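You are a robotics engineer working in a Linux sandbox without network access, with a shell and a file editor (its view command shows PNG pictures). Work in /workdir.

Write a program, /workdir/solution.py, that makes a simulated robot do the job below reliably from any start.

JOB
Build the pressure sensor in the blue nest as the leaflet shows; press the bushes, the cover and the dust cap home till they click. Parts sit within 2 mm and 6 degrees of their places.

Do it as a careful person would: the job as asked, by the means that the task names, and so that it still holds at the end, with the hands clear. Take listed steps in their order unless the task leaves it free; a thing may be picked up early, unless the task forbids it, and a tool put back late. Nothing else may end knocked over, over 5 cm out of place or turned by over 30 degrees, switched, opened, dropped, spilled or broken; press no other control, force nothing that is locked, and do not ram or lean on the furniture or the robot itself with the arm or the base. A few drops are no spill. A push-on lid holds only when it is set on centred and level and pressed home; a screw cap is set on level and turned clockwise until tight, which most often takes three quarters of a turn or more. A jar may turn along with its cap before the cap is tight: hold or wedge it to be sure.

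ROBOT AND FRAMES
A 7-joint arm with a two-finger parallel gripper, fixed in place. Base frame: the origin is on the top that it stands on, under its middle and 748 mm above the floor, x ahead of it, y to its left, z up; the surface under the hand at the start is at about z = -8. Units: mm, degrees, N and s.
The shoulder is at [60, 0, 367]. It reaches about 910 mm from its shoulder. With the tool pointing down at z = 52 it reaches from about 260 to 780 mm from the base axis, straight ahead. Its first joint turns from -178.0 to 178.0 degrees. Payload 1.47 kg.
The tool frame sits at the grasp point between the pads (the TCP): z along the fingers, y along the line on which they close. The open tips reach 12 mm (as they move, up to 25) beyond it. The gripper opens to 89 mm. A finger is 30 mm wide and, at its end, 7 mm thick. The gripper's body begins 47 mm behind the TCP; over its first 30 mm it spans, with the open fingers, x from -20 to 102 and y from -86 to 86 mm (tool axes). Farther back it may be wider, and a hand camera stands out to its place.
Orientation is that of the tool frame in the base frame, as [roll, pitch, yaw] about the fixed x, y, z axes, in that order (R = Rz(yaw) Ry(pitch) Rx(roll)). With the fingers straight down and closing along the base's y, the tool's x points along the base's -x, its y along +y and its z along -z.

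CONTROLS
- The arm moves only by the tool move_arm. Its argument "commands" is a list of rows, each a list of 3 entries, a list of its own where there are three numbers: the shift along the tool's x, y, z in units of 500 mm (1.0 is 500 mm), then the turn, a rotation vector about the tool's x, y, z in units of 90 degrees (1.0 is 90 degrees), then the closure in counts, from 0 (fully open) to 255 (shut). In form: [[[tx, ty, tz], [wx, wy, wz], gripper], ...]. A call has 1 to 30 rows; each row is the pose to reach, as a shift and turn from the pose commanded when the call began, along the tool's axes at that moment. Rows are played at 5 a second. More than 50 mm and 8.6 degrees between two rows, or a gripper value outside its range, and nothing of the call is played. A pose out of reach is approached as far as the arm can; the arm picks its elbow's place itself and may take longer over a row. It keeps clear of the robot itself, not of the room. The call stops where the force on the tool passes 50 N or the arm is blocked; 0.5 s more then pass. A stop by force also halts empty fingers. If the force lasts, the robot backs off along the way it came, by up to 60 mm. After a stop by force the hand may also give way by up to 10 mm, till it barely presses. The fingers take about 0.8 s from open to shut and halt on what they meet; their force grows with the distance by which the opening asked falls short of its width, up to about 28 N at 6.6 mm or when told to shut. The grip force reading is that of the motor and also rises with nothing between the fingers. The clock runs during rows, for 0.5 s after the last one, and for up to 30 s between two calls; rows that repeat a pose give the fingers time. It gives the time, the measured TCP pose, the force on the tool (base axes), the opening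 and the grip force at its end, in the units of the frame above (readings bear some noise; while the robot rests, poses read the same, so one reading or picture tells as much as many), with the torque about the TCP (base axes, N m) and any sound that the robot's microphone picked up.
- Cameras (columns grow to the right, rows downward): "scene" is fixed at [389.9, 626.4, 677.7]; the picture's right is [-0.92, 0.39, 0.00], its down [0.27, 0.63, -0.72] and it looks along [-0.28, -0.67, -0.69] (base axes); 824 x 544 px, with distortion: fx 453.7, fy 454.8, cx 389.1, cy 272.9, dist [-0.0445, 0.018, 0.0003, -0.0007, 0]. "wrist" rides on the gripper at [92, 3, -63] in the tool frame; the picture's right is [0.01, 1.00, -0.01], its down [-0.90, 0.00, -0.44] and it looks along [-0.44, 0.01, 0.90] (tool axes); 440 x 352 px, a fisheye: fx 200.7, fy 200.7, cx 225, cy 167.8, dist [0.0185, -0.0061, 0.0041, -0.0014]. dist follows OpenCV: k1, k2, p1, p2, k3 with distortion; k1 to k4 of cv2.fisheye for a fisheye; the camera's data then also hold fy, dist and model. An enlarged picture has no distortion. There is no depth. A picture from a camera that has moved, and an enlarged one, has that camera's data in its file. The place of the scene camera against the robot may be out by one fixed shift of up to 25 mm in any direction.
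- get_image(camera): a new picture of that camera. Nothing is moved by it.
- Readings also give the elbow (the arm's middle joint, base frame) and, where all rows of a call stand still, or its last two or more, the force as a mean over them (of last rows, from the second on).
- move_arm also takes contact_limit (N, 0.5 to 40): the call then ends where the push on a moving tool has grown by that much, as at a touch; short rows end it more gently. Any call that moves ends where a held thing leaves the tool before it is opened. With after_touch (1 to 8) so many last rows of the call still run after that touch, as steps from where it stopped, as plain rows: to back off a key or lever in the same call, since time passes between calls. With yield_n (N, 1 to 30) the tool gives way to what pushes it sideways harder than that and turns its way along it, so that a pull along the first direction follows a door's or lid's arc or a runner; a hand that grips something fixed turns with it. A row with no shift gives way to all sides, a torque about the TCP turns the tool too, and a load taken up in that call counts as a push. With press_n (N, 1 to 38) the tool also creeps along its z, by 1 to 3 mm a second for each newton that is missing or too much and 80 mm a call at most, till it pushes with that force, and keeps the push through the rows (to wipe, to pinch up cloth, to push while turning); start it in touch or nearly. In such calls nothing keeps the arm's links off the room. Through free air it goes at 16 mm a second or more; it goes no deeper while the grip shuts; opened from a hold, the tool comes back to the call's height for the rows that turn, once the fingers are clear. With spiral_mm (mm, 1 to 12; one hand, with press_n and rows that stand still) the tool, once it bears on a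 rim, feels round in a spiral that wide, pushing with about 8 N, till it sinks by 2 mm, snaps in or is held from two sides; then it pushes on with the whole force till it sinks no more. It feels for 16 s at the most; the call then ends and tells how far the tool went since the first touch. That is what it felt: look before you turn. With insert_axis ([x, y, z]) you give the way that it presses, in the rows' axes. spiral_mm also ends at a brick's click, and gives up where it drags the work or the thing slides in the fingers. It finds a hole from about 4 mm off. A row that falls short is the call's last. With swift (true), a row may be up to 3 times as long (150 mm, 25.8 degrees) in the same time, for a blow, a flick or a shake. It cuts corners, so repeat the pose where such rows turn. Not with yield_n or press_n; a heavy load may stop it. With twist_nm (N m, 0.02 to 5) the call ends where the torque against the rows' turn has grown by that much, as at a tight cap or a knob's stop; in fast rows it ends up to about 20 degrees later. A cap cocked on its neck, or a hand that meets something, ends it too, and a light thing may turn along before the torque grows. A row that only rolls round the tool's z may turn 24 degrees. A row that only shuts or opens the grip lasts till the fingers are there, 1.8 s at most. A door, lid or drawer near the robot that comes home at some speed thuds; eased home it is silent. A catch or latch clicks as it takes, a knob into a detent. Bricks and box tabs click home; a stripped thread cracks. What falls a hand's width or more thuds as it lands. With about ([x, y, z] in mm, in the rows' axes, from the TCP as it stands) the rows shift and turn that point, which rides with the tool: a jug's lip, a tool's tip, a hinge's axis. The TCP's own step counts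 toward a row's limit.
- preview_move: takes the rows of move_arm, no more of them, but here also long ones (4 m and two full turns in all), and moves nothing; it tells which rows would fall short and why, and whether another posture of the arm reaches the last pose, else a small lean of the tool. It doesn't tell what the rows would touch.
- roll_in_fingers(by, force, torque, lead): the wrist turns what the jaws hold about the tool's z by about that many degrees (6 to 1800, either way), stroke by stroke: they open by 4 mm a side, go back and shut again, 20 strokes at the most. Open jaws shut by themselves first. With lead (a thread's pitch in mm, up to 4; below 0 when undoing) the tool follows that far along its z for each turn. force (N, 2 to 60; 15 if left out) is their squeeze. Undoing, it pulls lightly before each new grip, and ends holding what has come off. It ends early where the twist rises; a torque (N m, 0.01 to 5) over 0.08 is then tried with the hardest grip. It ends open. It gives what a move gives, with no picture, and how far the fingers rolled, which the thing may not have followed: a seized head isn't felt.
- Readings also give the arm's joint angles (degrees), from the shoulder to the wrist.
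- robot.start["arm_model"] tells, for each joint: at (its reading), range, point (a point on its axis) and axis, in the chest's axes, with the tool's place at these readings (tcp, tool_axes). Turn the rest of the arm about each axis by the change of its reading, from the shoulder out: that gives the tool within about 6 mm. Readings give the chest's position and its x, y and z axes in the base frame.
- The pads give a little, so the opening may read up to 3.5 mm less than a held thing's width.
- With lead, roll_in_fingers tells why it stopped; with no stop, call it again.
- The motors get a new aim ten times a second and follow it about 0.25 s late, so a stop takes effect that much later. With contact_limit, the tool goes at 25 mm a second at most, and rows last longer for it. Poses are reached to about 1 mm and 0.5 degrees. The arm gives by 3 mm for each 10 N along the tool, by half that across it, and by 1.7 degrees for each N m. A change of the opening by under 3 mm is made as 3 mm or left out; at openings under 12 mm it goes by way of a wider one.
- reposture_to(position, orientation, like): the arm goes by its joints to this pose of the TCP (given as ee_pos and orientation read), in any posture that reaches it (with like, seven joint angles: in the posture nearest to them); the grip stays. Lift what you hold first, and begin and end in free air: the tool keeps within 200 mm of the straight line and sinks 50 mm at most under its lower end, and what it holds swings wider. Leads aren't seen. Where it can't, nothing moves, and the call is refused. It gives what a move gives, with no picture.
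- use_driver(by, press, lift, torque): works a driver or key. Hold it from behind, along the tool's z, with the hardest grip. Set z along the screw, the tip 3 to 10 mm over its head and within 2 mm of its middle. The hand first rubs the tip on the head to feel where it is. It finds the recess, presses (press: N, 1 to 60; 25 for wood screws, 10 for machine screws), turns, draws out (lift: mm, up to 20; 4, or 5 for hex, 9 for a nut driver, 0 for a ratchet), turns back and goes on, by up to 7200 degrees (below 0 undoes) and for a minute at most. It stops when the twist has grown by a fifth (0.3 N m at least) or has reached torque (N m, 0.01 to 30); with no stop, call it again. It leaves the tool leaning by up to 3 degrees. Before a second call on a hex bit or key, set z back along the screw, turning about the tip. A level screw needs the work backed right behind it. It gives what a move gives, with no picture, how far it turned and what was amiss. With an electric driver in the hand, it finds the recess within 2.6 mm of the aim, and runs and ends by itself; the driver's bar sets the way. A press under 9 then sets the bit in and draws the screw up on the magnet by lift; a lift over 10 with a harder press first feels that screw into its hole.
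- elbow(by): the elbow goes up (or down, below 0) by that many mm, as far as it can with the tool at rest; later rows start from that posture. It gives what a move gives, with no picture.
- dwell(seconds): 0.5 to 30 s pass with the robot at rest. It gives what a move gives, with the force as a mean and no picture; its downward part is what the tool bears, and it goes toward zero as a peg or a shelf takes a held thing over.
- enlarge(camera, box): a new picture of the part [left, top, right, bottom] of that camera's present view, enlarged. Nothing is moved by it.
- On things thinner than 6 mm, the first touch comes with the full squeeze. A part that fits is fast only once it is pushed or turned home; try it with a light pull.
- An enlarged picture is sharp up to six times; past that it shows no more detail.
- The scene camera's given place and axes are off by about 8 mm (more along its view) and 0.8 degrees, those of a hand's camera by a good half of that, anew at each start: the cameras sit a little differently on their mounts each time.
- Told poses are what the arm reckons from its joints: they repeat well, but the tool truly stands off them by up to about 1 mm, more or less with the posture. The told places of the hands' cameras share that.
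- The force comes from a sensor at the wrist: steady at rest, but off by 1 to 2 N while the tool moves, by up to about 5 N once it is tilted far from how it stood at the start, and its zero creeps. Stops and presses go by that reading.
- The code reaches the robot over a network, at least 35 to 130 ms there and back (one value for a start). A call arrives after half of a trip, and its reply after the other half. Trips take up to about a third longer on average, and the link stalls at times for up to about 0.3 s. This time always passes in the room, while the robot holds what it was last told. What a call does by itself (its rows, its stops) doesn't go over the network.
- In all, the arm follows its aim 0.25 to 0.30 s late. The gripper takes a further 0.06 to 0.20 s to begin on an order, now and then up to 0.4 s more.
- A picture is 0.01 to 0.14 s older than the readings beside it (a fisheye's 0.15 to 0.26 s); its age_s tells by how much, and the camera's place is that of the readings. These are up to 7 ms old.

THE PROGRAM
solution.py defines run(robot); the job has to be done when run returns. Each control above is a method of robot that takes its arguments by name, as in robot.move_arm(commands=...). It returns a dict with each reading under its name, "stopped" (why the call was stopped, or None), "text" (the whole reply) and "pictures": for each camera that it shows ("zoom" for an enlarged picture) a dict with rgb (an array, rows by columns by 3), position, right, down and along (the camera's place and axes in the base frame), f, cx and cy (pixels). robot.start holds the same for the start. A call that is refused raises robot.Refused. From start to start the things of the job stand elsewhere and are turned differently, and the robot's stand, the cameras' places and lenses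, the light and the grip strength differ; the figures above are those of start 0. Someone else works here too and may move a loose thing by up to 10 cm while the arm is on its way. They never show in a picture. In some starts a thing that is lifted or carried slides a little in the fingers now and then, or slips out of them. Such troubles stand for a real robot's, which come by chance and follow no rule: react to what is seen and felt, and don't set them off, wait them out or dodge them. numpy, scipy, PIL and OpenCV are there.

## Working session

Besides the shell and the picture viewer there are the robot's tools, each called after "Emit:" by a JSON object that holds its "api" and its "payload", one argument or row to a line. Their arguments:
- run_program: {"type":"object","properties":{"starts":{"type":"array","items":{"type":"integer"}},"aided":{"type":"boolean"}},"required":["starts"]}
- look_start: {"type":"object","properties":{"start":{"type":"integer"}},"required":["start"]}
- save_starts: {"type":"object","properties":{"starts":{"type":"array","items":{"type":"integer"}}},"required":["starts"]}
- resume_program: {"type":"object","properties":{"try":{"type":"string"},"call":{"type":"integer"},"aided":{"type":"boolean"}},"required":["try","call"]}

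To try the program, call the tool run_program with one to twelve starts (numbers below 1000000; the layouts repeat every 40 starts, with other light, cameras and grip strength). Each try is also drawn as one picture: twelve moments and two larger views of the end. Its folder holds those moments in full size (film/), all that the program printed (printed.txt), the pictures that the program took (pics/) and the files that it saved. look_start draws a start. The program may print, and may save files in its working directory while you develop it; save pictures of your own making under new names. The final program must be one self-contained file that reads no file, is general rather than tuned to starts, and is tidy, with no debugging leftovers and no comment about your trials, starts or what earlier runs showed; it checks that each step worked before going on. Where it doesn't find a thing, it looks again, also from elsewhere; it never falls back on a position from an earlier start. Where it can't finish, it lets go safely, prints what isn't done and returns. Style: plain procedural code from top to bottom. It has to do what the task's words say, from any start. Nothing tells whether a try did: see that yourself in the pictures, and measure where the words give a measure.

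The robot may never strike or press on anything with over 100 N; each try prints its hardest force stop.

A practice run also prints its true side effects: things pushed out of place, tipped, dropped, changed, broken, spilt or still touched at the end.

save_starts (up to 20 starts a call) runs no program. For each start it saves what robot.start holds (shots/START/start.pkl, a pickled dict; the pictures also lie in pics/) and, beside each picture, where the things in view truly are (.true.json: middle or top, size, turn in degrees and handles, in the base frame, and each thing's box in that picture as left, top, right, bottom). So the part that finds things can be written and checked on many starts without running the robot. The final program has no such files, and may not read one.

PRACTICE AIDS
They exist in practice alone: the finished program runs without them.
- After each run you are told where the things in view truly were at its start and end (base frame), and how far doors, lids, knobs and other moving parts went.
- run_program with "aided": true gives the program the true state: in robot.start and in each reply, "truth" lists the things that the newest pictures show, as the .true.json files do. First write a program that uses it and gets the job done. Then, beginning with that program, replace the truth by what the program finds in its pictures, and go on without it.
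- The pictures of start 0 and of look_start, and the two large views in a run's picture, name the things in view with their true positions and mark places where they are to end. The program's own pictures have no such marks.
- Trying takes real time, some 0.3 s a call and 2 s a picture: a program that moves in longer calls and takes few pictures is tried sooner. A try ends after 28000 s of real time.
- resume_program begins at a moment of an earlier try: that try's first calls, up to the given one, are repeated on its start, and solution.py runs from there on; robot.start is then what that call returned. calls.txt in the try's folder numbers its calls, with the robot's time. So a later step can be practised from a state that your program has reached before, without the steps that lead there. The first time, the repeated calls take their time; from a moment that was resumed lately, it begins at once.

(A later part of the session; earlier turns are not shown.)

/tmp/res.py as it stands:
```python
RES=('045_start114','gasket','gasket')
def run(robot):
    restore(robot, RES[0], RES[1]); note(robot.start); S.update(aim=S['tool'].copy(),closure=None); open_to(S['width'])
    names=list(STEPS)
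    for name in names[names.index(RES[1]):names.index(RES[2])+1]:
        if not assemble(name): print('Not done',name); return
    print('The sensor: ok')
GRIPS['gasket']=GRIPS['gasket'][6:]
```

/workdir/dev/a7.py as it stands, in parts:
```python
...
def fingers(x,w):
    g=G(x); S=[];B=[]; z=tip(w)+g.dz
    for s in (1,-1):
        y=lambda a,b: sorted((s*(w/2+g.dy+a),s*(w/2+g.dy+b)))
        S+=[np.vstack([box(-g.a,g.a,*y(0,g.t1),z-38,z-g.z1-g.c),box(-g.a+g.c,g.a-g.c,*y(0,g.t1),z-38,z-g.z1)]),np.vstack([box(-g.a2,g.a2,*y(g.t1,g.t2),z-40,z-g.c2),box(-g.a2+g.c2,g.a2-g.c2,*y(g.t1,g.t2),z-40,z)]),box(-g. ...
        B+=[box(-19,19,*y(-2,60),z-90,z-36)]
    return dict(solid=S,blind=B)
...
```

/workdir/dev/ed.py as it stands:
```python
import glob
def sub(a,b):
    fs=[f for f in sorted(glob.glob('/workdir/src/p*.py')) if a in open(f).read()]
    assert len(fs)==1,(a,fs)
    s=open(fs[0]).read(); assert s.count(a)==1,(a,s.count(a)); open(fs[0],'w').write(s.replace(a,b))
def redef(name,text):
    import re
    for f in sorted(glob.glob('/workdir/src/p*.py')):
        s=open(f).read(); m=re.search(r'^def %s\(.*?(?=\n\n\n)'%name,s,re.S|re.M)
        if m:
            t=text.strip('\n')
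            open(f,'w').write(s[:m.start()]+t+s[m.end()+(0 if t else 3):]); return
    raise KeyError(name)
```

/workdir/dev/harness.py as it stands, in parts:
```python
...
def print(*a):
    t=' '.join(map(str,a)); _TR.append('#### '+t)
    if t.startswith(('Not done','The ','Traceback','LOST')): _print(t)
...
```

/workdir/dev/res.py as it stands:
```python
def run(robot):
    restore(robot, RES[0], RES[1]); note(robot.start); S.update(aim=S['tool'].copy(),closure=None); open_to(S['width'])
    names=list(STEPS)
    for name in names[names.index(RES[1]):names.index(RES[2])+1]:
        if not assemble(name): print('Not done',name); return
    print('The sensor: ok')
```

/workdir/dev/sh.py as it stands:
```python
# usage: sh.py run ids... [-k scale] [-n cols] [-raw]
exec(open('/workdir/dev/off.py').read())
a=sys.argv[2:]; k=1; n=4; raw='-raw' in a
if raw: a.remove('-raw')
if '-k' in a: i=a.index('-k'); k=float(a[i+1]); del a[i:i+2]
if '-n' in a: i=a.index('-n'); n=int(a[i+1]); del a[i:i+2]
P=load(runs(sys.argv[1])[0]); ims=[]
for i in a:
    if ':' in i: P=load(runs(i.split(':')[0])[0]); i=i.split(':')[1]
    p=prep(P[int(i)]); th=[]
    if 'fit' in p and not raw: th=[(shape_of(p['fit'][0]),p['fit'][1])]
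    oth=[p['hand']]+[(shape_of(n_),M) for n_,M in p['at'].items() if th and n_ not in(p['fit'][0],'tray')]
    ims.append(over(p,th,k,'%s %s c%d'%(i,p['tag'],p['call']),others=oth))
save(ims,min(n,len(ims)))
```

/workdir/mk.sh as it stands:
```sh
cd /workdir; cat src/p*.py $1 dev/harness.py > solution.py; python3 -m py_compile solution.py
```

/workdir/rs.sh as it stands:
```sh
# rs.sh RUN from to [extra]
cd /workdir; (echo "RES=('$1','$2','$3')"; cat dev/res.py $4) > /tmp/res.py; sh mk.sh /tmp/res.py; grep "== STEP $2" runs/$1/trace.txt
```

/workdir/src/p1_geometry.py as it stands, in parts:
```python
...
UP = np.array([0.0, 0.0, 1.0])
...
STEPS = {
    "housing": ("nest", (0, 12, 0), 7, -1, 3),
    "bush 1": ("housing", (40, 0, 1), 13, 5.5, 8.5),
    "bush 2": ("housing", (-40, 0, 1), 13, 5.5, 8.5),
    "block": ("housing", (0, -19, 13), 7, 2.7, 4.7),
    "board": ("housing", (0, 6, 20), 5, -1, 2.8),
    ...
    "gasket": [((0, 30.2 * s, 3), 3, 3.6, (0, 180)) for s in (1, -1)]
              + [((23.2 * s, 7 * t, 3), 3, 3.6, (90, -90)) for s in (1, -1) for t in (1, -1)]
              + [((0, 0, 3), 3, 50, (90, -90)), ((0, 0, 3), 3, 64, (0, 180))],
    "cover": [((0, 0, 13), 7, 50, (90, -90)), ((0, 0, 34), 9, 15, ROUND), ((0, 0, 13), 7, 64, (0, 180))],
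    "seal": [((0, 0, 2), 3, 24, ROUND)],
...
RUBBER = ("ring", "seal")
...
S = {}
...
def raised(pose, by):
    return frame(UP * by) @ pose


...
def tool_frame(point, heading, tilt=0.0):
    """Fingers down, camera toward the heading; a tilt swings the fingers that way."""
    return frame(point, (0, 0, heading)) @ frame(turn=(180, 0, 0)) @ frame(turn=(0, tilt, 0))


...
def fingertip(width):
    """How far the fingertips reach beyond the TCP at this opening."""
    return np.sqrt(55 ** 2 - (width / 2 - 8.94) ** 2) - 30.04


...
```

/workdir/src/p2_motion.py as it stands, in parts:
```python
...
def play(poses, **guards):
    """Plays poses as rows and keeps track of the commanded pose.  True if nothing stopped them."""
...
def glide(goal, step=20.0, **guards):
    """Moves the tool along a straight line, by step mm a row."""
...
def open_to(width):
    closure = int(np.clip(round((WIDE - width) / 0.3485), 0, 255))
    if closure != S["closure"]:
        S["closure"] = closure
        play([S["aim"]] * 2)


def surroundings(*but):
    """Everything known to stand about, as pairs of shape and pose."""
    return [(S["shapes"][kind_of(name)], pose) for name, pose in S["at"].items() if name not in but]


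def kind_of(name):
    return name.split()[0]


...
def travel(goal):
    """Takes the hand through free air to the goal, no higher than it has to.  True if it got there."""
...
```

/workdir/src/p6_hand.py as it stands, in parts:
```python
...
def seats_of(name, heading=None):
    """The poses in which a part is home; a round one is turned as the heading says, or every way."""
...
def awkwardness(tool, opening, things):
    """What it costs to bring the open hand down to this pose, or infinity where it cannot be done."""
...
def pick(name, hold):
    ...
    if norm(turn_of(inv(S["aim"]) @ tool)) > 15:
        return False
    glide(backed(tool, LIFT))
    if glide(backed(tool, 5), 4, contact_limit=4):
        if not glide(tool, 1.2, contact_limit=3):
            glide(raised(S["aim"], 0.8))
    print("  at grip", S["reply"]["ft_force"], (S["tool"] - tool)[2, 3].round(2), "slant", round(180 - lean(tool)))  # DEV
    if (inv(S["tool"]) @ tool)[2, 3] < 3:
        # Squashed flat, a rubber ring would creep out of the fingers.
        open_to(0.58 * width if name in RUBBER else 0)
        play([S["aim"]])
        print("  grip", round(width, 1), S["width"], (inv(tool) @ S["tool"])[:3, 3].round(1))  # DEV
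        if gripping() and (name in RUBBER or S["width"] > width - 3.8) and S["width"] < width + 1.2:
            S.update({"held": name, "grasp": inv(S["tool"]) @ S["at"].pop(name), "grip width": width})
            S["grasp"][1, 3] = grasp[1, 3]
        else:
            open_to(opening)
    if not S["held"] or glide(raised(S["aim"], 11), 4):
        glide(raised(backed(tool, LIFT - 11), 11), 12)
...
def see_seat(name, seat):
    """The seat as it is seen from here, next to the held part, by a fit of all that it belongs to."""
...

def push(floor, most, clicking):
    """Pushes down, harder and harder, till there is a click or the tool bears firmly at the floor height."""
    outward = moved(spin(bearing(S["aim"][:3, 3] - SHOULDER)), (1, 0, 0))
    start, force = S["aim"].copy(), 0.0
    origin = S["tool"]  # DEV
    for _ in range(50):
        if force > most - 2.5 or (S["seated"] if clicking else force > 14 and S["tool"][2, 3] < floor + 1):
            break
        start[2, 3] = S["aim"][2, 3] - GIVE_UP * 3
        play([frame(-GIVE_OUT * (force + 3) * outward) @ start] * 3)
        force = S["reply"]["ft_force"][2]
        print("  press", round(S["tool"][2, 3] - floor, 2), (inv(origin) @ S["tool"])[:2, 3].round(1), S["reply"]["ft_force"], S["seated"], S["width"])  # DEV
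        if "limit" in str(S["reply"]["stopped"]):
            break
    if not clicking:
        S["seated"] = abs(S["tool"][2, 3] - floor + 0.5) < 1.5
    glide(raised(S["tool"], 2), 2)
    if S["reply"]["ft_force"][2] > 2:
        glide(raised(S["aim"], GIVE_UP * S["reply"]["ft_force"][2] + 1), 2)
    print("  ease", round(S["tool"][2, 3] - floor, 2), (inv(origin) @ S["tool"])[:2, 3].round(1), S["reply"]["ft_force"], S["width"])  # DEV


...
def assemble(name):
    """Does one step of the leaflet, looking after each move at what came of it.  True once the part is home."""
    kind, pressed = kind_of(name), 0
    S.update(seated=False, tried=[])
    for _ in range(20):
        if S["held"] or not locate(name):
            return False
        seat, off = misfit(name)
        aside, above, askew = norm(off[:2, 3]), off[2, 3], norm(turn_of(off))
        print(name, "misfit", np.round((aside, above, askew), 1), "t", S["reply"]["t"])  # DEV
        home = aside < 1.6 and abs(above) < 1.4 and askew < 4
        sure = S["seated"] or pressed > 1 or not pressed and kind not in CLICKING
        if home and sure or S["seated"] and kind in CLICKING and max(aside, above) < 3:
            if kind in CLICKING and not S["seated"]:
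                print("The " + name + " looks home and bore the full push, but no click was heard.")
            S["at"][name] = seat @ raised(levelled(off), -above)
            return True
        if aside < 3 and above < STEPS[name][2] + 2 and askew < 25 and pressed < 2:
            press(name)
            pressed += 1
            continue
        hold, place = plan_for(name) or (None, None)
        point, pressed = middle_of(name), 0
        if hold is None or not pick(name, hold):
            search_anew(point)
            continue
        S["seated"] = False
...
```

View /workdir/runs/048_start114/film.png

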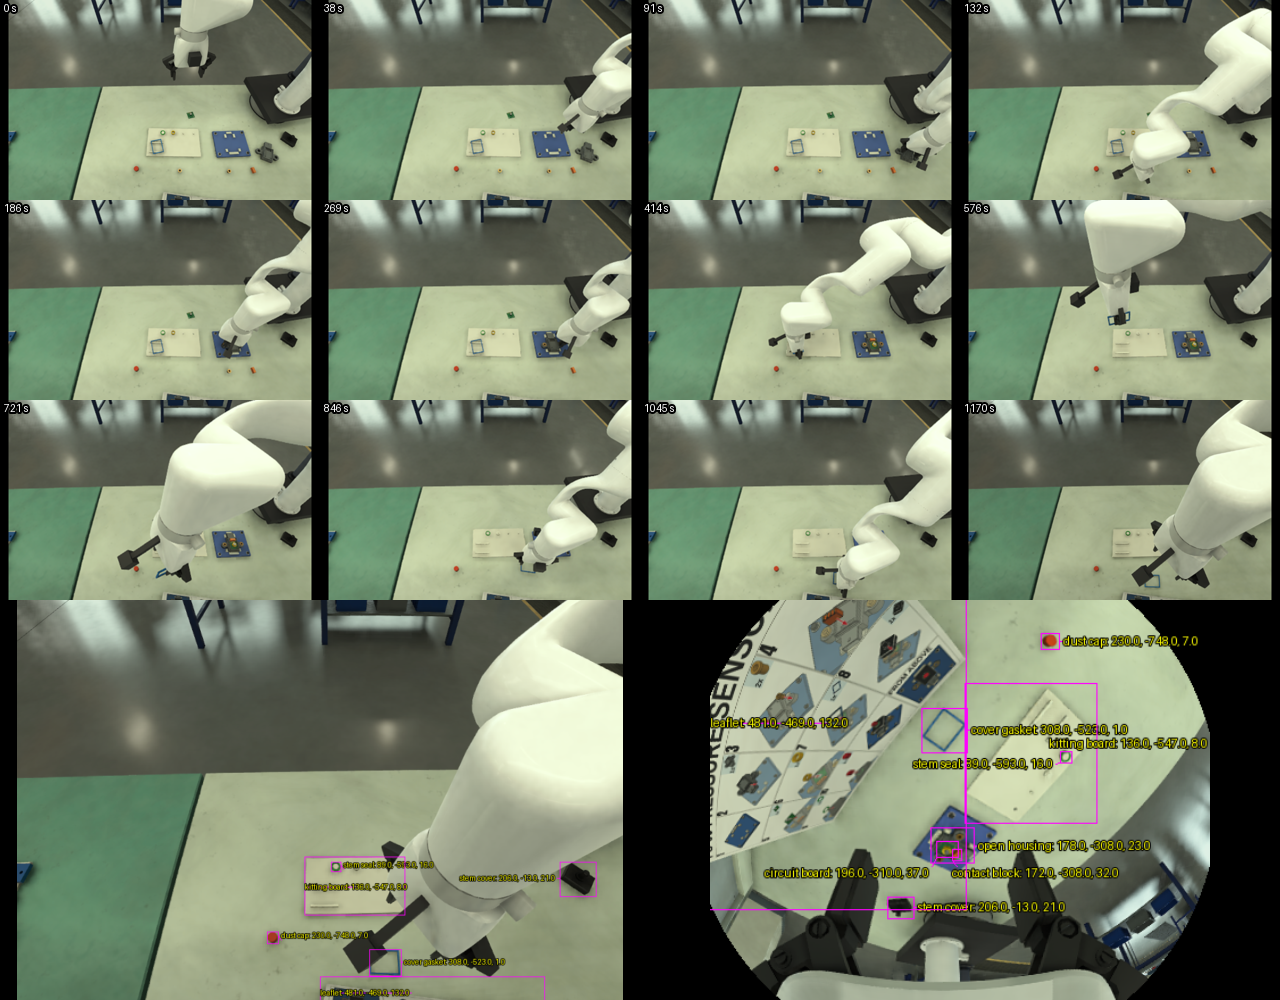

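```bash
cd /workdir && cat > /tmp/e8.py <<'E'
exec(open('/workdir/dev/ed.py').read())
sub('''              + [((23.2 * s, 7 * t, 3), 3, 3.6, (90, -90)) for s in (1, -1) for t in (1, -1)]
              + [((0, 0, 3), 3, 50, (90, -90)), ((0, 0, 3), 3, 64, (0, 180))],
''','''              + [((23.2 * s, y, 3), 3, 3.6, (90, -90)) for y in (7, -7, 21, -21) for s in (1, -1)],
''')
sub('''        # Squashed flat, a rubber ring would creep out of the fingers.
        open_to(0.58 * width if name in RUBBER else 0)
''','''        # A rubber ring that is squashed flat creeps out, and fingers that shut from wide apart dip toward the bench.
        open_to(0.58 * width if name in RUBBER else width - 9 if width > 27 else 0)
''')
sub('''def push(floor, most, clicking):''','''def square_up(name):
    """Nudges the gasket square over its seat between the fingers, across and lengthwise, without squeezing it."""
    seat = seats_of(name)[0]
    for width, headings in ((50.3 * S["scale"], (90, -90)), (64.3 * S["scale"], (0, 180))):
        tool = min((seat @ tool_frame(UP * (2 + fingertip(width)), heading) for heading in headings),
                   key=lambda tool: awkwardness(tool, width, surroundings(name)))
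        open_to(width + 20)
        if not travel(raised(tool, 30)):
            return
        play([S["aim"]])
        if glide(see_seat(name, seat) @ inv(seat) @ tool, 2, contact_limit=3):
            for gap in (16, 12, 8, 4, 0, 8):
                open_to(width + gap)
                print("  square", round(width, 1), S["width"], S["reply"]["gripper_force"], S["reply"]["ft_force"])  # DEV
        glide(raised(S["aim"], 30), 8)
    S["at"][name] = seat


def push(floor, most, clicking):''')
sub('''    kind, pressed = kind_of(name), 0
''','''    kind, pressed, squared = kind_of(name), 0, False
''')
sub('''        if aside < 3 and above < STEPS[name][2] + 2 and askew < 25 and pressed < 2:
''','''        squared = kind == "gasket" and not squared and aside < 9 and askew < 25 and (aside > 1 or askew > 7)
        if squared:
            square_up(name)
            continue
        if aside < 3 and above < STEPS[name][2] + 2 and askew < 25 and pressed < 2:
''')
E
python3 /tmp/e8.py; sh rs.sh 045_start117 gasket gasket
```

```text
#### == STEP gasket call 322
```

Emit:
{"api": "resume_program", "payload": {
  "try": "runs/045_start117",
  "call": 458,
  "aided": true
}}

```text
start 117: the program ran to its end; ended at 1537 s after 440 calls; force stops 1, the hardest at 85 N; side effects: none; picture: runs/049_start117/film.png
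truly, at the start (base frame, mm): open housing middle [137.0, 773.0, 4.0], turned 14.0 degrees; contact block middle [19.0, 448.0, 1.0], turned -41.0 degrees; circuit board middle [345.0, 394.0, -1.0], turned 141.0 degrees; gel ring middle [172.0, 365.0, 10.0], turned -94.0 degrees; cover gasket middle [236.0, 285.0, 9.0], turned -92.0 degrees; stem seal middle [169.0, 317.0, 9.0], turned 67.0 degrees; stem cover middle [246.0, 760.0, 14.0], turned -108.0 degrees; flanged bush middle [85.0, 499.0, 0.0], turned -8.0 degrees; flanged bush middle [271.0, 455.0, 8.0], turned -175.0 degrees; dust cap middle [-24.0, 496.0, 0.0], turned 99.0 degrees; kitting board middle [213.0, 364.0, 1.0], turned -94.0 degrees
truly, at the end (base frame, mm): open housing middle [185.0, 575.0, 16.0], turned -84.0 degrees; contact block middle [179.0, 574.0, 25.0], turned -85.0 degrees; circuit board middle [203.0, 576.0, 30.0], turned -84.0 degrees; gel ring middle [203.0, 576.0, 28.0], turned -159.0 degrees; cover gasket middle [198.0, 576.0, 21.0], turned 96.0 degrees; stem seal middle [169.0, 317.0, 9.0], turned 67.0 degrees; stem cover middle [246.0, 760.0, 14.0], turned -108.0 degrees; flanged bush middle [194.0, 614.0, 13.0], turned -13.0 degrees; flanged bush middle [202.0, 538.0, 13.0], turned -143.0 degrees; kitting board middle [213.0, 364.0, 1.0], turned -94.0 degrees; leaflet middle [537.0, 652.0, 125.0], turned -75.0 degrees
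LOST gasket 0.0 [ 85. 446.  43.]
Not done gasket
real 965 cpu 259
```

Emit:
{"api": "resume_program", "payload": {
  "try": "runs/045_start117",
  "call": 405,
  "aided": true
}}

```text
start 117: the program ran to its end; ended at 783 s after 74 calls; force stops 0; side effects: none; picture: runs/050_start117/film.png
truly, at the start (base frame, mm): open housing middle [137.0, 773.0, 4.0], turned 14.0 degrees; contact block middle [19.0, 448.0, 1.0], turned -41.0 degrees; circuit board middle [345.0, 394.0, -1.0], turned 141.0 degrees; gel ring middle [172.0, 365.0, 10.0], turned -94.0 degrees; cover gasket middle [236.0, 285.0, 9.0], turned -92.0 degrees; stem seal middle [169.0, 317.0, 9.0], turned 67.0 degrees; stem cover middle [246.0, 760.0, 14.0], turned -108.0 degrees; flanged bush middle [85.0, 499.0, 0.0], turned -8.0 degrees; flanged bush middle [271.0, 455.0, 8.0], turned -175.0 degrees; dust cap middle [-24.0, 496.0, 0.0], turned 99.0 degrees; kitting board middle [213.0, 364.0, 1.0], turned -94.0 degrees
truly, at the end (base frame, mm): open housing middle [185.0, 575.0, 16.0], turned -84.0 degrees; contact block middle [180.0, 574.0, 25.0], turned -84.0 degrees; circuit board middle [203.0, 576.0, 30.0], turned -84.0 degrees; gel ring middle [203.0, 576.0, 28.0], turned -159.0 degrees; cover gasket middle [198.0, 576.0, 21.0], turned -85.0 degrees; stem seal middle [169.0, 317.0, 9.0], turned 67.0 degrees; stem cover middle [246.0, 760.0, 14.0], turned -108.0 degrees; flanged bush middle [194.0, 614.0, 13.0], turned -13.0 degrees; flanged bush middle [201.0, 537.0, 13.0], turned -143.0 degrees; dust cap middle [-24.0, 496.0, 0.0], turned 99.0 degrees; kitting board middle [213.0, 364.0, 1.0], turned -94.0 degrees; leaflet middle [537.0, 652.0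, 125.0], turned -75.0 degrees
The sensor: ok
real 193 cpu 45
```

```bash
cd /workdir && for r in 049 050; do grep "####" runs/${r}_start117/trace.txt | grep -v "press\|rec \|seat" | tail -n +6 | cut -c1-100 | head -36; done
```

```text
####   see [6] 0.83 lean 12.4 err [ 0.5 -1.1 -0.2] tilt 13
#### gasket misfit [ 5.5  7.3 15.4] t 785.9
####   square 48.5 64.4 0.1 [0.5, 0.4, 0.5]
####   square 48.5 60.4 0.0 [0.5, 0.3, 0.3]
####   square 48.5 56.4 0.2 [0.5, 0.4, 0.4]
####   square 48.5 52.4 0.5 [0.3, 0.9, 0.2]
####   square 48.5 48.8 0.9 [-0.9, 1.8, 0.4]
####   square 48.5 56.8 0.0 [0.1, 0.3, -0.2]
####   square 62.1 78.0 0.1 [0.3, 0.4, 0.0]
####   square 62.1 74.0 0.1 [0.1, 0.5, 0.1]
####   square 62.1 70.0 0.0 [0.0, 0.6, 0.0]
####   square 62.1 66.0 0.7 [0.6, 0.3, 0.1]
####   square 62.1 62.4 1.2 [2.0, 0.6, 1.3]
####   square 62.1 70.4 0.1 [0.2, 0.3, -0.2]
####   see [10] 0.6 lean 3.5 err [-0.2  2.6  2.7] tilt 12
#### gasket misfit [6.6 7.  3.5] t 830.1
####   see [13] 0.78 lean 12.6 err [ 0.5 -0.4  1. ] tilt 12
#### gasket misfit [ 3.2  5.3 12.6] t 850.8
####   square 48.5 64.4 0.2 [0.7, 0.6, -0.2]
####   square 48.5 60.4 0.1 [0.4, 0.4, -0.1]
####   square 48.5 56.4 0.1 [0.5, 0.3, -0.2]
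####   square 48.5 52.4 0.1 [0.5, 0.3, 0.4]
####   square 48.5 48.8 0.7 [0.2, 2.0, 1.4]
####   square 48.5 56.8 0.0 [0.6, 0.9, 0.2]
####   square 62.1 77.6 0.1 [0.6, 0.5, 0.2]
####   square 62.1 74.8 0.0 [0.6, 0.3, 0.2]
####   square 62.1 69.6 0.0 [0.5, 0.5, 0.2]
####   square 62.1 66.8 0.0 [0.5, 0.3, 0.3]
####   square 62.1 61.6 0.0 [0.4, 0.3, 0.3]
####   square 62.1 69.6 0.0 [0.4, 0.1, 0.0]
####   see [17] 0.62 lean 0.1 err [0.2 2.3 1.3] tilt 11
#### gasket misfit [4.3 6.4 0.3] t 898.2
####   see [19] 0.47 lean 0.1 err [0.2 2.3 1.3] tilt 11
####   see [21] 0.61 lean 0.3 err [0.2 2.2 1.4] tilt 11
#### gasket misfit [4.4 6.6 0.3] t 930.4
####   square 48.5 64.0 0.1 [0.5, 0.4, 0.2]
####   see [6] 0.96 lean 8.7 err [-0.1 -0.4  0.4] tilt 9
#### gasket misfit [1.5 7.6 9. ] t 699.8
####   square 48.5 64.8 0.0 [0.4, 0.3, 0.1]
####   square 48.5 60.8 0.0 [0.3, 0.0, 0.2]
####   square 48.5 56.8 0.0 [0.1, 0.0, 0.0]
####   square 48.5 52.8 0.2 [0.2, 0.0, 0.3]
####   square 48.5 49.2 1.0 [0.3, 0.9, 0.7]
####   square 48.5 56.0 0.0 [0.3, 0.0, 0.1]
####   square 62.1 78.0 0.1 [0.4, 0.1, 0.2]
####   square 62.1 74.0 0.2 [0.3, 0.1, 0.1]
####   square 62.1 70.0 0.0 [0.2, 0.0, 0.0]
####   square 62.1 66.0 0.1 [0.3, 0.0, 0.0]
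####   square 62.1 62.0 0.6 [0.5, -0.1, 0.0]
####   square 62.1 70.0 0.1 [0.5, 0.0, 0.1]
####   see [10] 0.92 lean 6.5 err [-0.2 -0.6  0.5] tilt 7
#### gasket misfit [0.6 5.7 6.5] t 743.6
####   ease 2.28 [-1.1  1.3] [0.5, 0.3, 0.1] 42.8
####   see [13] 0.9 lean 0.0 err [ 0.1 -1.3 -0. ] tilt 0
#### gasket misfit [0.4 0.1 0.2] t 780.3
#### The sensor: ok
```

```bash
cd /workdir; grep "####" runs/049_start117/trace.txt | grep -v "press\|rec \|seat\|square\|REFUSED" | tail -n +14 | sed 's/#### *//; s/ err \[.*\] tilt/ T/; s/  */ /g' | cut -c1-70 | tr '\n' ';'; echo; grep -B8 -A3 "^[0-9].*passed its" runs/049_start117/trace.txt | cut -c1-190; python3 dev/sh.py 049 10 13 17 21 -n 4
```

```text
see [19] 0.47 lean 0.1 T 11;see [21] 0.61 lean 0.3 T 11;gasket misfit [4.4 6.6 0.3] t 930.4;see [25] 0.83 lean 0.9 T 11;gasket misfit [0.9 2.8 1. ] t 979.0;ease -0.89 [-0.2 -1.6] [0.8, -0.4, 1.0] 44.4;see [28] 0.8 lean 11.6 T 12;gasket misfit [ 4.3 4.9 11.6] t 1023.5;see [32] 0.93 lean 12.1 T 12;gasket misfit [ 4.8 4.6 12.1] t 1072.0;see [35] 0.91 lean 12.2 T 12;gasket misfit [ 5.1 4.8 12.2] t 1092.7;see [39] 0.63 lean 0.3 T 12;gasket misfit [7. 6.3 0.3] t 1136.9;see [42] 0.77 lean 12.7 T 12;gasket misfit [ 4.7 5.2 12.7] t 1158.9;see [46] 0.93 lean 12.0 T 12;gasket misfit [ 4.9 4.7 12. ] t 1207.2;see [49] 0.92 lean 12.0 T 12;gasket misfit [ 5. 4.7 12. ] t 1229.5;see [53] 0.86 lean 11.7 T 12;gasket misfit [ 4.9 4.8 11.7] t 1273.7;see [56] 0.86 lean 12.0 T 12;gasket misfit [ 4.5 4.5 12. ] t 1295.5;see [60] 0.81 lean 12.3 T 12;gasket misfit [ 4.9 5.3 12.3] t 1338.8;see [62] 0.78 lean 12.4 T 12;at grip [0.4, 0.3, 0.5] 0.32 slant 32;grip 3.5 3.6 [ 0.5 -0.3 -0.7];held 63 [-0.53 -1.42 -0.07 0.31 0.21 0.1 ] 0.9;see [65] 0.98 lean 0.1 T 0;see [66] 0.75 lean 0.1 T 0;see [67] 0.99 lean 0.0 T 0;gasket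 misfit [180.1 -26.7 10.6] t 1399.7;see [68] 0.98 lean 0.0 T 0;at grip [0.2, 0.3, -0.1] 1.96 slant 0;! 359 [105.9, 450.0, 19.9] stopped in row 2: the force on the tool pas;grip 3.5 0.0 [ 0.8 0.3 -3.6];see [70] 0.98 lean 0.1 T 0;see [71] 0.78 lean 0.1 T 0;see [72] 0.99 lean 0.0 T 0;gasket misfit [179.6 -26.7 9.8] t 1426.8;see [73] 0.98 lean 0.0 T 0;at grip [0.5, 0.5, -0.4] 1.68 slant 0;grip 3.5 3.6 [ 0.2 0.2 -1.6];! 382 [57.7, 443.4, 68.6] the held thing left the tool; the commanded ;LOST gasket 0.0 [ 85. 446. 43.];see [74] 0.99 lean 0.0 T 0;gasket misfit [178.9 -26.9 7.7] t 1454.8;see [75] 0.93 lean 0.0 T 0;at grip [0.6, 0.2, -0.3] 1.81 slant 0;grip 3.5 3.6 [ 0.2 0. -1.7];held 76 [-0.22 -0.96 -0.07 -0.34 -0.33 0.21] 0.93;held 77 [ 0.01 0.03 -0.06 0.19 0.15 0.21] 0.95;down (0, 0) [ 0.29 -0.32 -9.52] [-0.1 -0.1 -0.1] [0.7, 0.4, -0.2];see [79] 0.97 lean 5.2 T 5;gasket misfit [0.3 5. 5.2] t 1497.9;! 437 [198.6, 574.7, 46.8] stopped in row 7: the held thing left the t;ease 0.73 [0.3 0. ] [0.6, 0.6, -0.1] 42.8;Not done gasket;
352 1404.3 rep [106.6, 449.1, 68.2] [179.9, 0.3, 105.5] F[0.7, 0.3, -0.5] w12.8 g0.0 j[82, 27, 2, 132, -3, 22, -19]   
353 1405.2 mov [106.5, 449.2, 68.5] [179.9, 0.3, 105.5] F[0.6, 0.6, -0.3] w12.8 g0.1 j[82, 27, 2, 132, -3, 22, -19]   
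####   see [68] 0.98 lean 0.0 err [-0.3 -0.7 -0.2] tilt 0
355 1408.2 mov [106.5, 449.2, 68.5] [179.9, 0.3, 105.5] F[0.4, 0.7, -0.3] w12.8 g0.1 j[82, 27, 2, 132, -3, 22, -19]   
356 1411.5 mov [106.0, 449.3, 21.9] [179.9, 0.3, 105.5] F[0.8, 0.5, -0.2] w12.8 g0.0 j[82, 35, 1, 130, -4, 16, -18] {'contact_limit': 4}  
357 1413.3 mov [106.0, 449.2, 17.1] [179.9, 0.3, 105.5] F[0.4, 0.4, 0.2] w12.8 g0.0 j[82, 36, 1, 130, -4, 15, -18] {'contact_limit': 3} stopped in row 6: the force on the tool changed by as 
358 1414.3 mov [105.9, 449.1, 18.3] [179.9, 0.3, 105.5] F[0.2, 0.3, -0.1] w12.8 g0.0 j[82, 35, 1, 130, -4, 15, -18]   
####   at grip [0.2, 0.3, -0.1] 1.96 slant 0
359 1415.9 mov [105.9, 450.0, 19.9] [179.9, 0.2, 105.5] F[0.5, 0.2, 3.4] w0.0 g21.4 j[82, 35, 1, 130, -4, 16, -18]  stopped in row 2: the force on the tool passed its limit at 85 N (the read
####    ! 359 [105.9, 450.0, 19.9] stopped in row 2: the force on the tool passed its limit at 85 N (the readings are from after the stop); the commanded pose is now the measured one None
360 1416.8 mov [105.9, 450.0, 19.9] [179.8, 0.1, 105.5] F[0.2, 0.7, 3.4] w0.0 g22.8 j[82, 35, 1, 130, -4, 16, -18]   
####   grip 3.5 0.0 [ 0.8  0.3 -3.6]
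```

View /workdir/view/s.png

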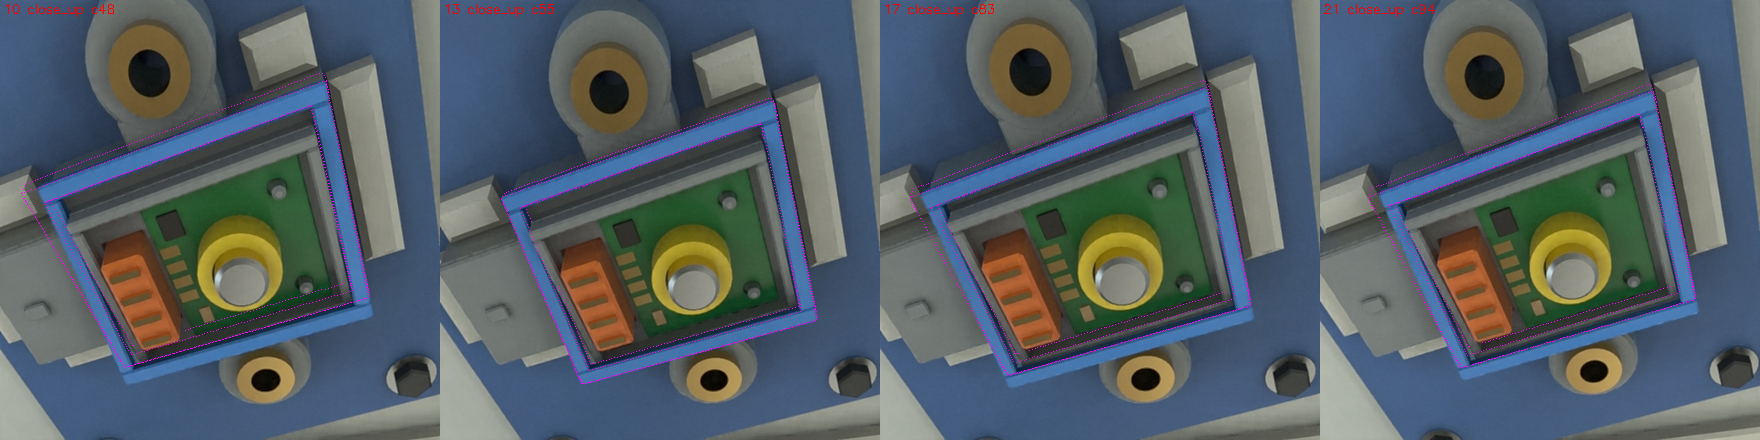

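```bash
cd /workdir && ls && wc -l src/*.py && cat mk.sh && cat src/p1_geometry.py
```

```text
__pycache__
dev
mk.sh
pics
rs.sh
runs
shots
sk.sh
solution.py
src
st.sh
start0
tr.sh
view
  323 src/p1_geometry.py
  160 src/p2_motion.py
  215 src/p3_vision.py
  131 src/p4_survey.py
  262 src/p5_find.py
  503 src/p6_hand.py
 1594 total
cd /workdir; cat src/p*.py $1 dev/harness.py > solution.py; python3 -m py_compile solution.py
"""Builds the PS-60 pressure sensor in the blue nest.

Lengths are in mm and angles in degrees; a pose is a 4 x 4 matrix, in the base
frame unless said otherwise.  The drawings of the parts are nominal; their
common scale is measured on the nest.
"""
import functools
import itertools

import cv2
import numpy as np
from numpy.linalg import inv, norm
from scipy.optimize import least_squares
from scipy.spatial import ConvexHull
from scipy.spatial.transform import Rotation

SHOULDER = np.array([60.0, 0.0, 0.0])
UP = np.array([0.0, 0.0, 1.0])
WIDE = 88.8
LIFT = 52
# How far the arm gives, upward and away from its shoulder, for each newton that it pushes down.
GIVE_UP, GIVE_OUT = 0.35, 0.19

# The leaflet's steps: each part, what it sits on, its seat there, and three heights over that seat: where the
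# part begins to enter, how low the fingers can take it, and how low it has to be before they may let go.
STEPS = {
    "housing": ("nest", (0, 12, 0), 7, -1, 3),
    "bush 1": ("housing", (40, 0, 1), 13, 5.5, 8.5),
    "bush 2": ("housing", (-40, 0, 1), 13, 5.5, 8.5),
    "block": ("housing", (0, -19, 13), 7, 2.7, 4.7),
    "board": ("housing", (0, 6, 20), 5, -1, 2.8),
    "ring": ("board", (0, 0, 1.6), 13, 2.2, 10),
    "gasket": ("housing", (0, 0, 16), 9, 9.6, 11),
    "cover": ("housing", (0, 0, 20), 5, -1, 3),
    "seal": ("cover", (0, 0, 22.6), 23.4, 18, 22.4),
    "cap": ("cover", (0, 0, 33), 13, -1, 9),
}
ROUND = tuple(range(0, 360, 15))
# The ways to grip each part: the spot, how far the fingertips go past it, the width there, the hand's headings.
GRIPS = {
    "housing": [((0, -5, 22), 5, 42, (90, -90)), ((0, 0, 22), 5, 56, (0, 180)), ((0, -50, 10), 7, 32, (90, -90))]
               + [((43 * s, 0, 8), 6, 25.6, (0, 180)) for s in (1, -1)],
    "bush": [((0, 0, 15), 4.5, 16, ROUND), ((0, 0, 3), 4.5, 11.9, ROUND)],
    "block": [((0, 0, z), 3.5, *across) for z in (14, 3) for across in ((10, (0, 180)), (24, (90, -90)))],
    "board": [((0, 0, 11), 4.5, 12, ROUND)] + [((0, 13 * s, 1), 3.5, 35, (90, -90)) for s in (1, -1)]
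             + [((13 * s, 0, 1), 3.5, 36, (0, 180)) for s in (1, -1)],
    "ring": [((0, 0, 5.5), 3, 19, ROUND)],
    "gasket": [((0, 30.2 * s, 3), 3, 3.6, (0, 180)) for s in (1, -1)]
              + [((23.2 * s, y, 3), 3, 3.6, (90, -90)) for y in (7, -7, 21, -21) for s in (1, -1)],
    "cover": [((0, 0, 13), 7, 50, (90, -90)), ((0, 0, 34), 9, 15, ROUND), ((0, 0, 13), 7, 64, (0, 180))],
    "seal": [((0, 0, 2), 3, 24, ROUND)],
    "cap": [((0, 0, z), 6, 20.4, ROUND) for z in (11, 4)],
}
# The pushes that take each part home: the height over its seat at which the fingertips end, their opening,
# their headings, and the greatest force.
PUSHES = {
    "housing": [(20, 0, (90, -90), 8)],
    "bush": [(17, 0, ROUND, 45)],
    "block": [(18.4, 0, ROUND, 12)],
    "board": [(14.6, 0, ROUND, 5)],
    "ring": [(8, 14, ROUND, 19)],
    "gasket": [(4, 45.3, (90, -90), 42)],
    "cover": [(46, 0, ROUND, 45)],
    "seal": [(23.4, 0, ROUND, 42), (4, 16.8, ROUND, 42)],
    "cap": [(16, 0, ROUND, 45)],
}
CLICKING = ("bush", "cover", "cap")
RUBBER = ("ring", "seal")
# The least turn about its upright after which a part looks the same; 0 for round ones.
PERIODS = {"housing": 360, "bush": 0, "block": 180, "board": 360, "ring": 0, "gasket": 180, "cover": 180,
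           "seal": 0, "cap": 0}
# The leans at which a part may come to rest after a tumble.
LEANS = {"housing": (90, 180), "bush": (81, 180), "block": (90, 180), "board": (134, 180), "ring": (90,),
         "gasket": (), "cover": (90, 133), "seal": (), "cap": (90, 180)}
# The lean from which each part still settles back on its base.
SLACKS = {"housing": 25, "bush": 10, "block": 14, "board": 40, "ring": 45, "gasket": 40, "cover": 25, "seal": 40,
          "cap": 24}
# The hues of the coloured parts; the others are dark grey.
HUES = {"cap": 3, "block": 28, "bush": 41, "ring": 47, "board": 125, "seal": 133, "gasket": 218}
# Where the kitting tray holds the soft parts.
STANDS = {"ring": (2, -42, 15), "seal": (52, -42, 15), "gasket": (80, 30, 15)}

# How freely a fit may shift and turn a part that need not rest on a level.
FREE = (2, 2, 3, 4, 4, 4)

# What is known of the robot and the bench during a run.
S = {}


# ---------------------------------------------------------------- poses

def frame(shift=(0, 0, 0), turn=(0, 0, 0)):
    pose = np.eye(4)
    pose[:3, :3] = cv2.Rodrigues(np.radians(np.array(turn, float)))[0]
    pose[:3, 3] = shift
    return pose


def spin(angle):
    return frame(turn=(0, 0, angle))


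def raised(pose, by):
    return frame(UP * by) @ pose


def backed(tool, by):
    return tool @ frame(-UP * by)


def tool_frame(point, heading, tilt=0.0):
    """Fingers down, camera toward the heading; a tilt swings the fingers that way."""
    return frame(point, (0, 0, heading)) @ frame(turn=(180, 0, 0)) @ frame(turn=(0, tilt, 0))


def moved(pose, points):
    return np.asarray(points, float) @ pose[:3, :3].T + pose[:3, 3]


def turn_of(pose):
    return Rotation.from_matrix(pose[:3, :3]).as_rotvec(degrees=True)


def bearing(vector):
    return np.degrees(np.arctan2(vector[1], vector[0]))


def lean(pose):
    return np.degrees(np.arccos(np.clip(pose[2, 2], -1, 1)))


def wrapped(angle, period=360):
    return (angle + period / 2) % period - period / 2


def polar(radius, angle, height):
    return SHOULDER + moved(spin(angle), (radius, 0, height))


def radius_of(point):
    return norm((point - SHOULDER)[:2])


# ---------------------------------------------------------------- shapes

def rectangle(x0, x1, y0, y1, z, inset=0.0):
    x0, x1 = min(x0, x1) + inset, max(x0, x1) - inset
    y0, y1 = min(y0, y1) + inset, max(y0, y1) - inset
    return np.array([[x0, y0, z], [x1, y0, z], [x1, y1, z], [x0, y1, z]], float)


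def circle(x, y, radius, z):
    a = np.arange(32) * np.pi / 16
    return np.column_stack([x + 1.003 * radius * np.cos(a), y + 1.003 * radius * np.sin(a), z + 0 * a])


def box(x0, x1, y0, y1, z0, z1, chamfer=0.0):
    """A box with its top edges chamfered."""
    levels = {(z0, 0.0), (z1 - chamfer, 0.0), (z1, chamfer)}
    return np.vstack([rectangle(x0, x1, y0, y1, z, inset) for z, inset in sorted(levels)])


def brick(x0, x1, y0, y1, z0, z1, chamfer):
    """A box with all its edges chamfered."""
    corners = box(x0, x1, y0, y1, z0, z1)
    inward = np.sign(corners.mean(0) - corners) * chamfer
    return np.vstack([corners + inward * (1 - axis) for axis in np.eye(3)])


def faces_of(solid):
    """The six flat faces of a brick, as loops."""
    faces = [solid[solid[:, axis] == end(solid[:, axis])] for axis in range(3) for end in (min, max)]
    return [np.unique(face, axis=0)[[0, 1, 3, 2]] for face in faces]


def lathe(x, y, *profile):
    return np.vstack([circle(x, y, radius, z) for radius, z in profile])


def fence(inner, outer, z0, z1, chamfer):
    """The four walls round a rectangle."""
    return ([brick(s * inner[0], s * outer[0], -outer[1], outer[1], z0, z1, chamfer) for s in (1, -1)]
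            + [brick(1 - outer[0], outer[0] - 1, s * inner[1], s * outer[1], z0, z1, chamfer) for s in (1, -1)])


def shape(solids, loops=(), fillers=(), creases=(), scale=1.0):
    """Convex solids, whose outlines show, loops of further edges, fillers that only hide, and loops that may show."""
    bodies = [body * scale for body in list(solids) + list(fillers)]
    corners = np.vstack(bodies)
    return {"solids": bodies[:len(solids)],
            "fillers": bodies[len(solids):],
            "loops": [loop * scale for loop in loops],
            "creases": [loop * scale for loop in creases],
            "planes": [np.unique(ConvexHull(body).equations.round(4), axis=0) for body in bodies],
            "balls": [(body.mean(0), norm(body - body.mean(0), axis=1).max()) for body in bodies],
            "layer": "smooth",
            "corners": corners,
            "middle": (corners.min(0) + corners.max(0)) / 2,
            "size": np.ptp(corners, axis=0).max()}


def joined(things):
    """One shape for several, which are pairs of shape and pose."""
    bodies = [[moved(pose, body) for form, pose in things for body in form[key]]
              for key in ("solids", "loops", "fillers", "creases")]
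    return {**shape(*bodies), "layer": things[0][0]["layer"]}


def draw_shapes(scale):
    sides = (1, -1)
    guides = [(-22, 22, 44.5, 54.4), (-13, 13, -56.4, -46.5)]
    guides += [(s * 25.5, s * 35.4, 29, 43) for s in sides] + [(s * 16.5, s * 26.4, -44, -26) for s in sides]
    bolts = [(67 * s, 51 * t) for s in sides for t in sides]
    row = (-1.5, -0.5, 0.5, 1.5)
    block = brick(-12, 12, -5, 5, 0, 17, 0.8)
    contacts = [(6 * i - 0.85, 6 * i + 0.85, -3.55, 3.55) for i in row]
    arc = np.radians(np.arange(-90, 91, 18))
    drawings = {
        "nest": ([box(-80, 80, -64, 64, -11, 0, 1.5)] + [box(*g, 0, 7, 1.9) for g in guides]
                 + [lathe(x, y, (7.3, 0), (7.3, 2)) for x, y in bolts],
                 [rectangle(*g, 7, 1.9) for g in guides],
                 [lathe(x, y, (6.5, 0), (6.5, 7.5)) for x, y in bolts]),
        "tray": ([box(-125, 125, -70, 70, 0, 8, 1)] + [box(49, 111, y - 3, y + 3, 8, 15, 1) for y in (8, 52)]
                 + [lathe(x, -42, (3, 8), (3, 18)) for x in (-98, -48)],
                 [], [lathe(x, -42, (r, 8), (r, 15)) for x, r in ((2, 8.7), (52, 11))]),
        "housing": ([brick(-25, 25, -32, 32, 0, 16, 0.3), brick(-16, 16, -58, -30, 0, 16, 0.5)]
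                    + fence((18.7, 25.7), (21, 28), 15.5, 25, 0.5)
                    + [lathe(s * 40, 0, (13, 0), (13, 13)) for s in sides]
                    + [lathe(s * 12, 18, (1.5, 20), (1.5, 24.4), (0.9, 25)) for s in sides],
                    [circle(s * 40, 0, 6.2, 13.2) for s in sides]
                    + [rectangle(-12.35, 12.35, -24.35, -13.65, 20), rectangle(-25, 25, -32, 32, 15.9, 0.1)]
                    + [circle(s * 40, 0, 12, 14) for s in sides],
                    [box(-20, 20, -27, 27, 16, 20), box(-34, 34, -11, 11, 0, 13)]),
        "bush": ([lathe(0, 0, (4.95, 0), (5.95, 1), (5.95, 14)), lathe(0, 0, (8, 13), (8, 17))],
                 [circle(0, 0, 4.15, 17), circle(0, 0, 8, 17), circle(0, 0, 4.15, 0)], []),
        "block": ([block], [rectangle(*contact, 18.4) for contact in contacts],
                  [box(*contact, 17, 18.4) for contact in contacts],
                  faces_of(block) + [rectangle(*contact, 17) for contact in contacts]),
        "board": ([brick(-17.5, 17.5, -18, 18, 0, 1.6, 0.3), box(-15, -9, -15, -10, 1.6, 2.8),
                   box(10, 14, -14, -11.6, 1.6, 2.6)],
                  [circle(s * 12, 12, 2, 1.6) for s in sides] + [circle(0, 0, 6, 13.6), circle(0, 0, 5, 14.6)]
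                  + [rectangle(4 * i - 1.25, 4 * i + 1.25, -17.4, -13, 1.6) for i in row],
                  [lathe(0, 0, (6, 1.6), (6, 13.6), (5, 14.6))]),
        "ring": ([lathe(0, 0, (9.5, 0), (9.5, 8))], [circle(0, 0, r, z) for r in (6.33, 9.5) for z in (0, 8)], []),
        "gasket": (fence((21.35, 28.35), (25, 32), 0, 4, 0.5), [], [],
                   [rectangle(-25, 25, -32, 32, 3.8, inset) for inset in (0.2, 3.45)]),
        "cover": ([brick(-25, 25, -32, 32, 0, 18.6, 0.7), lathe(0, 0, (11.95, 18.6), (11.95, 21.8), (11.15, 22.6)),
                   lathe(0, 0, (7.47, 22.6), (7.47, 44.8), (6.3, 46))],
                  [circle(0, 0, 6.3, 46)], []),
        "seal": ([lathe(0, 0, *zip(10 + 2 * np.cos(arc), 2 + 2 * np.sin(arc)))], [], []),
        "cap": ([lathe(0, 0, (10.17, 0), (10.17, 15), (9.17, 16))], [circle(0, 0, 9.17, 16), circle(0, 0, 7.8, 0)], []),
    }
    shapes = {name: shape(*drawing, scale=scale) for name, drawing in drawings.items()}
    for kind in HUES:
        shapes[kind]["layer"] = "tint"
    easel = np.array([[x, y, z] for x in (-210, 210) for y, z in ((-97, 0), (35, 267), (97, 0))], float)
    shapes["leaflet"] = shape([easel, box(-900, 900, 130, 200, 0, 900)])
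    shapes["robot"] = shape([box(-138, 137, -130, 217, 66, 98), lathe(60, 0, (63, 98), (63, 420)),
                             lathe(-100, 170, (35, 98), (35, 900))])
    return shapes


def fingertip(width):
    """How far the fingertips reach beyond the TCP at this opening."""
    return np.sqrt(55 ** 2 - (width / 2 - 8.94) ** 2) - 30.04


def hand_boxes(width):
    """Pads, fingers, their ribs and links, the gripper's body and the camera, in the tool frame."""
    z, y = fingertip(width), width / 2
    finger = [(15, y, y + 2, z - 38, z - 1), (16, y + 2, y + 7, z - 40, z),
              (8, y + 7, y + 14, z - 45, z - 11), (19, y, y + 28, z - 50, z - 33), (19, y, y + 48, -60, z - 48)]
    boxes = [(-x, x, s * y0, s * y1, z0, z1) for x, y0, y1, z0, z1 in finger for s in (1, -1)]
    return boxes + [(-24, 24, -65, 65, -77, -47), (-42, 42, -65, 65, -230, -77), (65, 108, -25, 25, -100, -47)]


def hand_shape(width):
    boxes = [box(*limits) for limits in hand_boxes(width)[:-1]]
    return shape(boxes[:6], fillers=boxes[6:])


@functools.lru_cache(64)
def hand_points(width):
    """Points all over the hand's surface, closest together on the fingers."""
    points = []
    for number, limits in enumerate(hand_boxes(width)):
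        step = 2.5 if number < 4 else 5 if number < 6 else 12
        ticks = [np.linspace(a, b, 2 + int(abs(b - a) / step)) for a, b in zip(limits[::2], limits[1::2])]
        grid = np.stack(np.meshgrid(*ticks, indexing="ij"), -1)
        skin = np.ones(grid.shape[:3], bool)
        skin[1:-1, 1:-1, 1:-1] = False
        points.append(grid[skin])
    return np.vstack(points)


def clearance(points, things, enough=30.0):
    """The least distance of the points from things, which are pairs of shape and pose."""
    least = enough
    for form, pose in things:
        local = moved(inv(pose), points)
        low, high = form["corners"].min(0) - least, form["corners"].max(0) + least
        local = local[((local > low) & (local < high)).all(1)]
        if len(local):
            least = min([least] + [(local @ p[:, :3].T + p[:, 3]).max(1).min() for p in form["planes"]])
    return least


def hidden(points, eye, things):
    """Which of the points the things hide from the eye."""
    gone = np.zeros(len(points), bool)
    for form, pose in things:
        local = moved(inv(pose), points)
        ray = moved(inv(pose), eye) - local
        unit = ray / norm(ray, axis=1)[:, None]
        for planes, (middle, radius) in zip(form["planes"], form["balls"]):
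            near = np.flatnonzero(~gone & (norm(np.cross(middle - local, unit), axis=1) < radius))
            height = local[near] @ planes[:, :3].T + planes[:, 3] + 0.12
            slope = ray[near] @ planes[:, :3].T
            cut = -height / np.where(abs(slope) < 1e-9, 1e-9, slope)
            gone[near] = np.where(slope < -1e-9, cut, 0).max(1, initial=0) < np.where(slope >= -1e-9, cut, 1).min(1, initial=1)
    return gone
```

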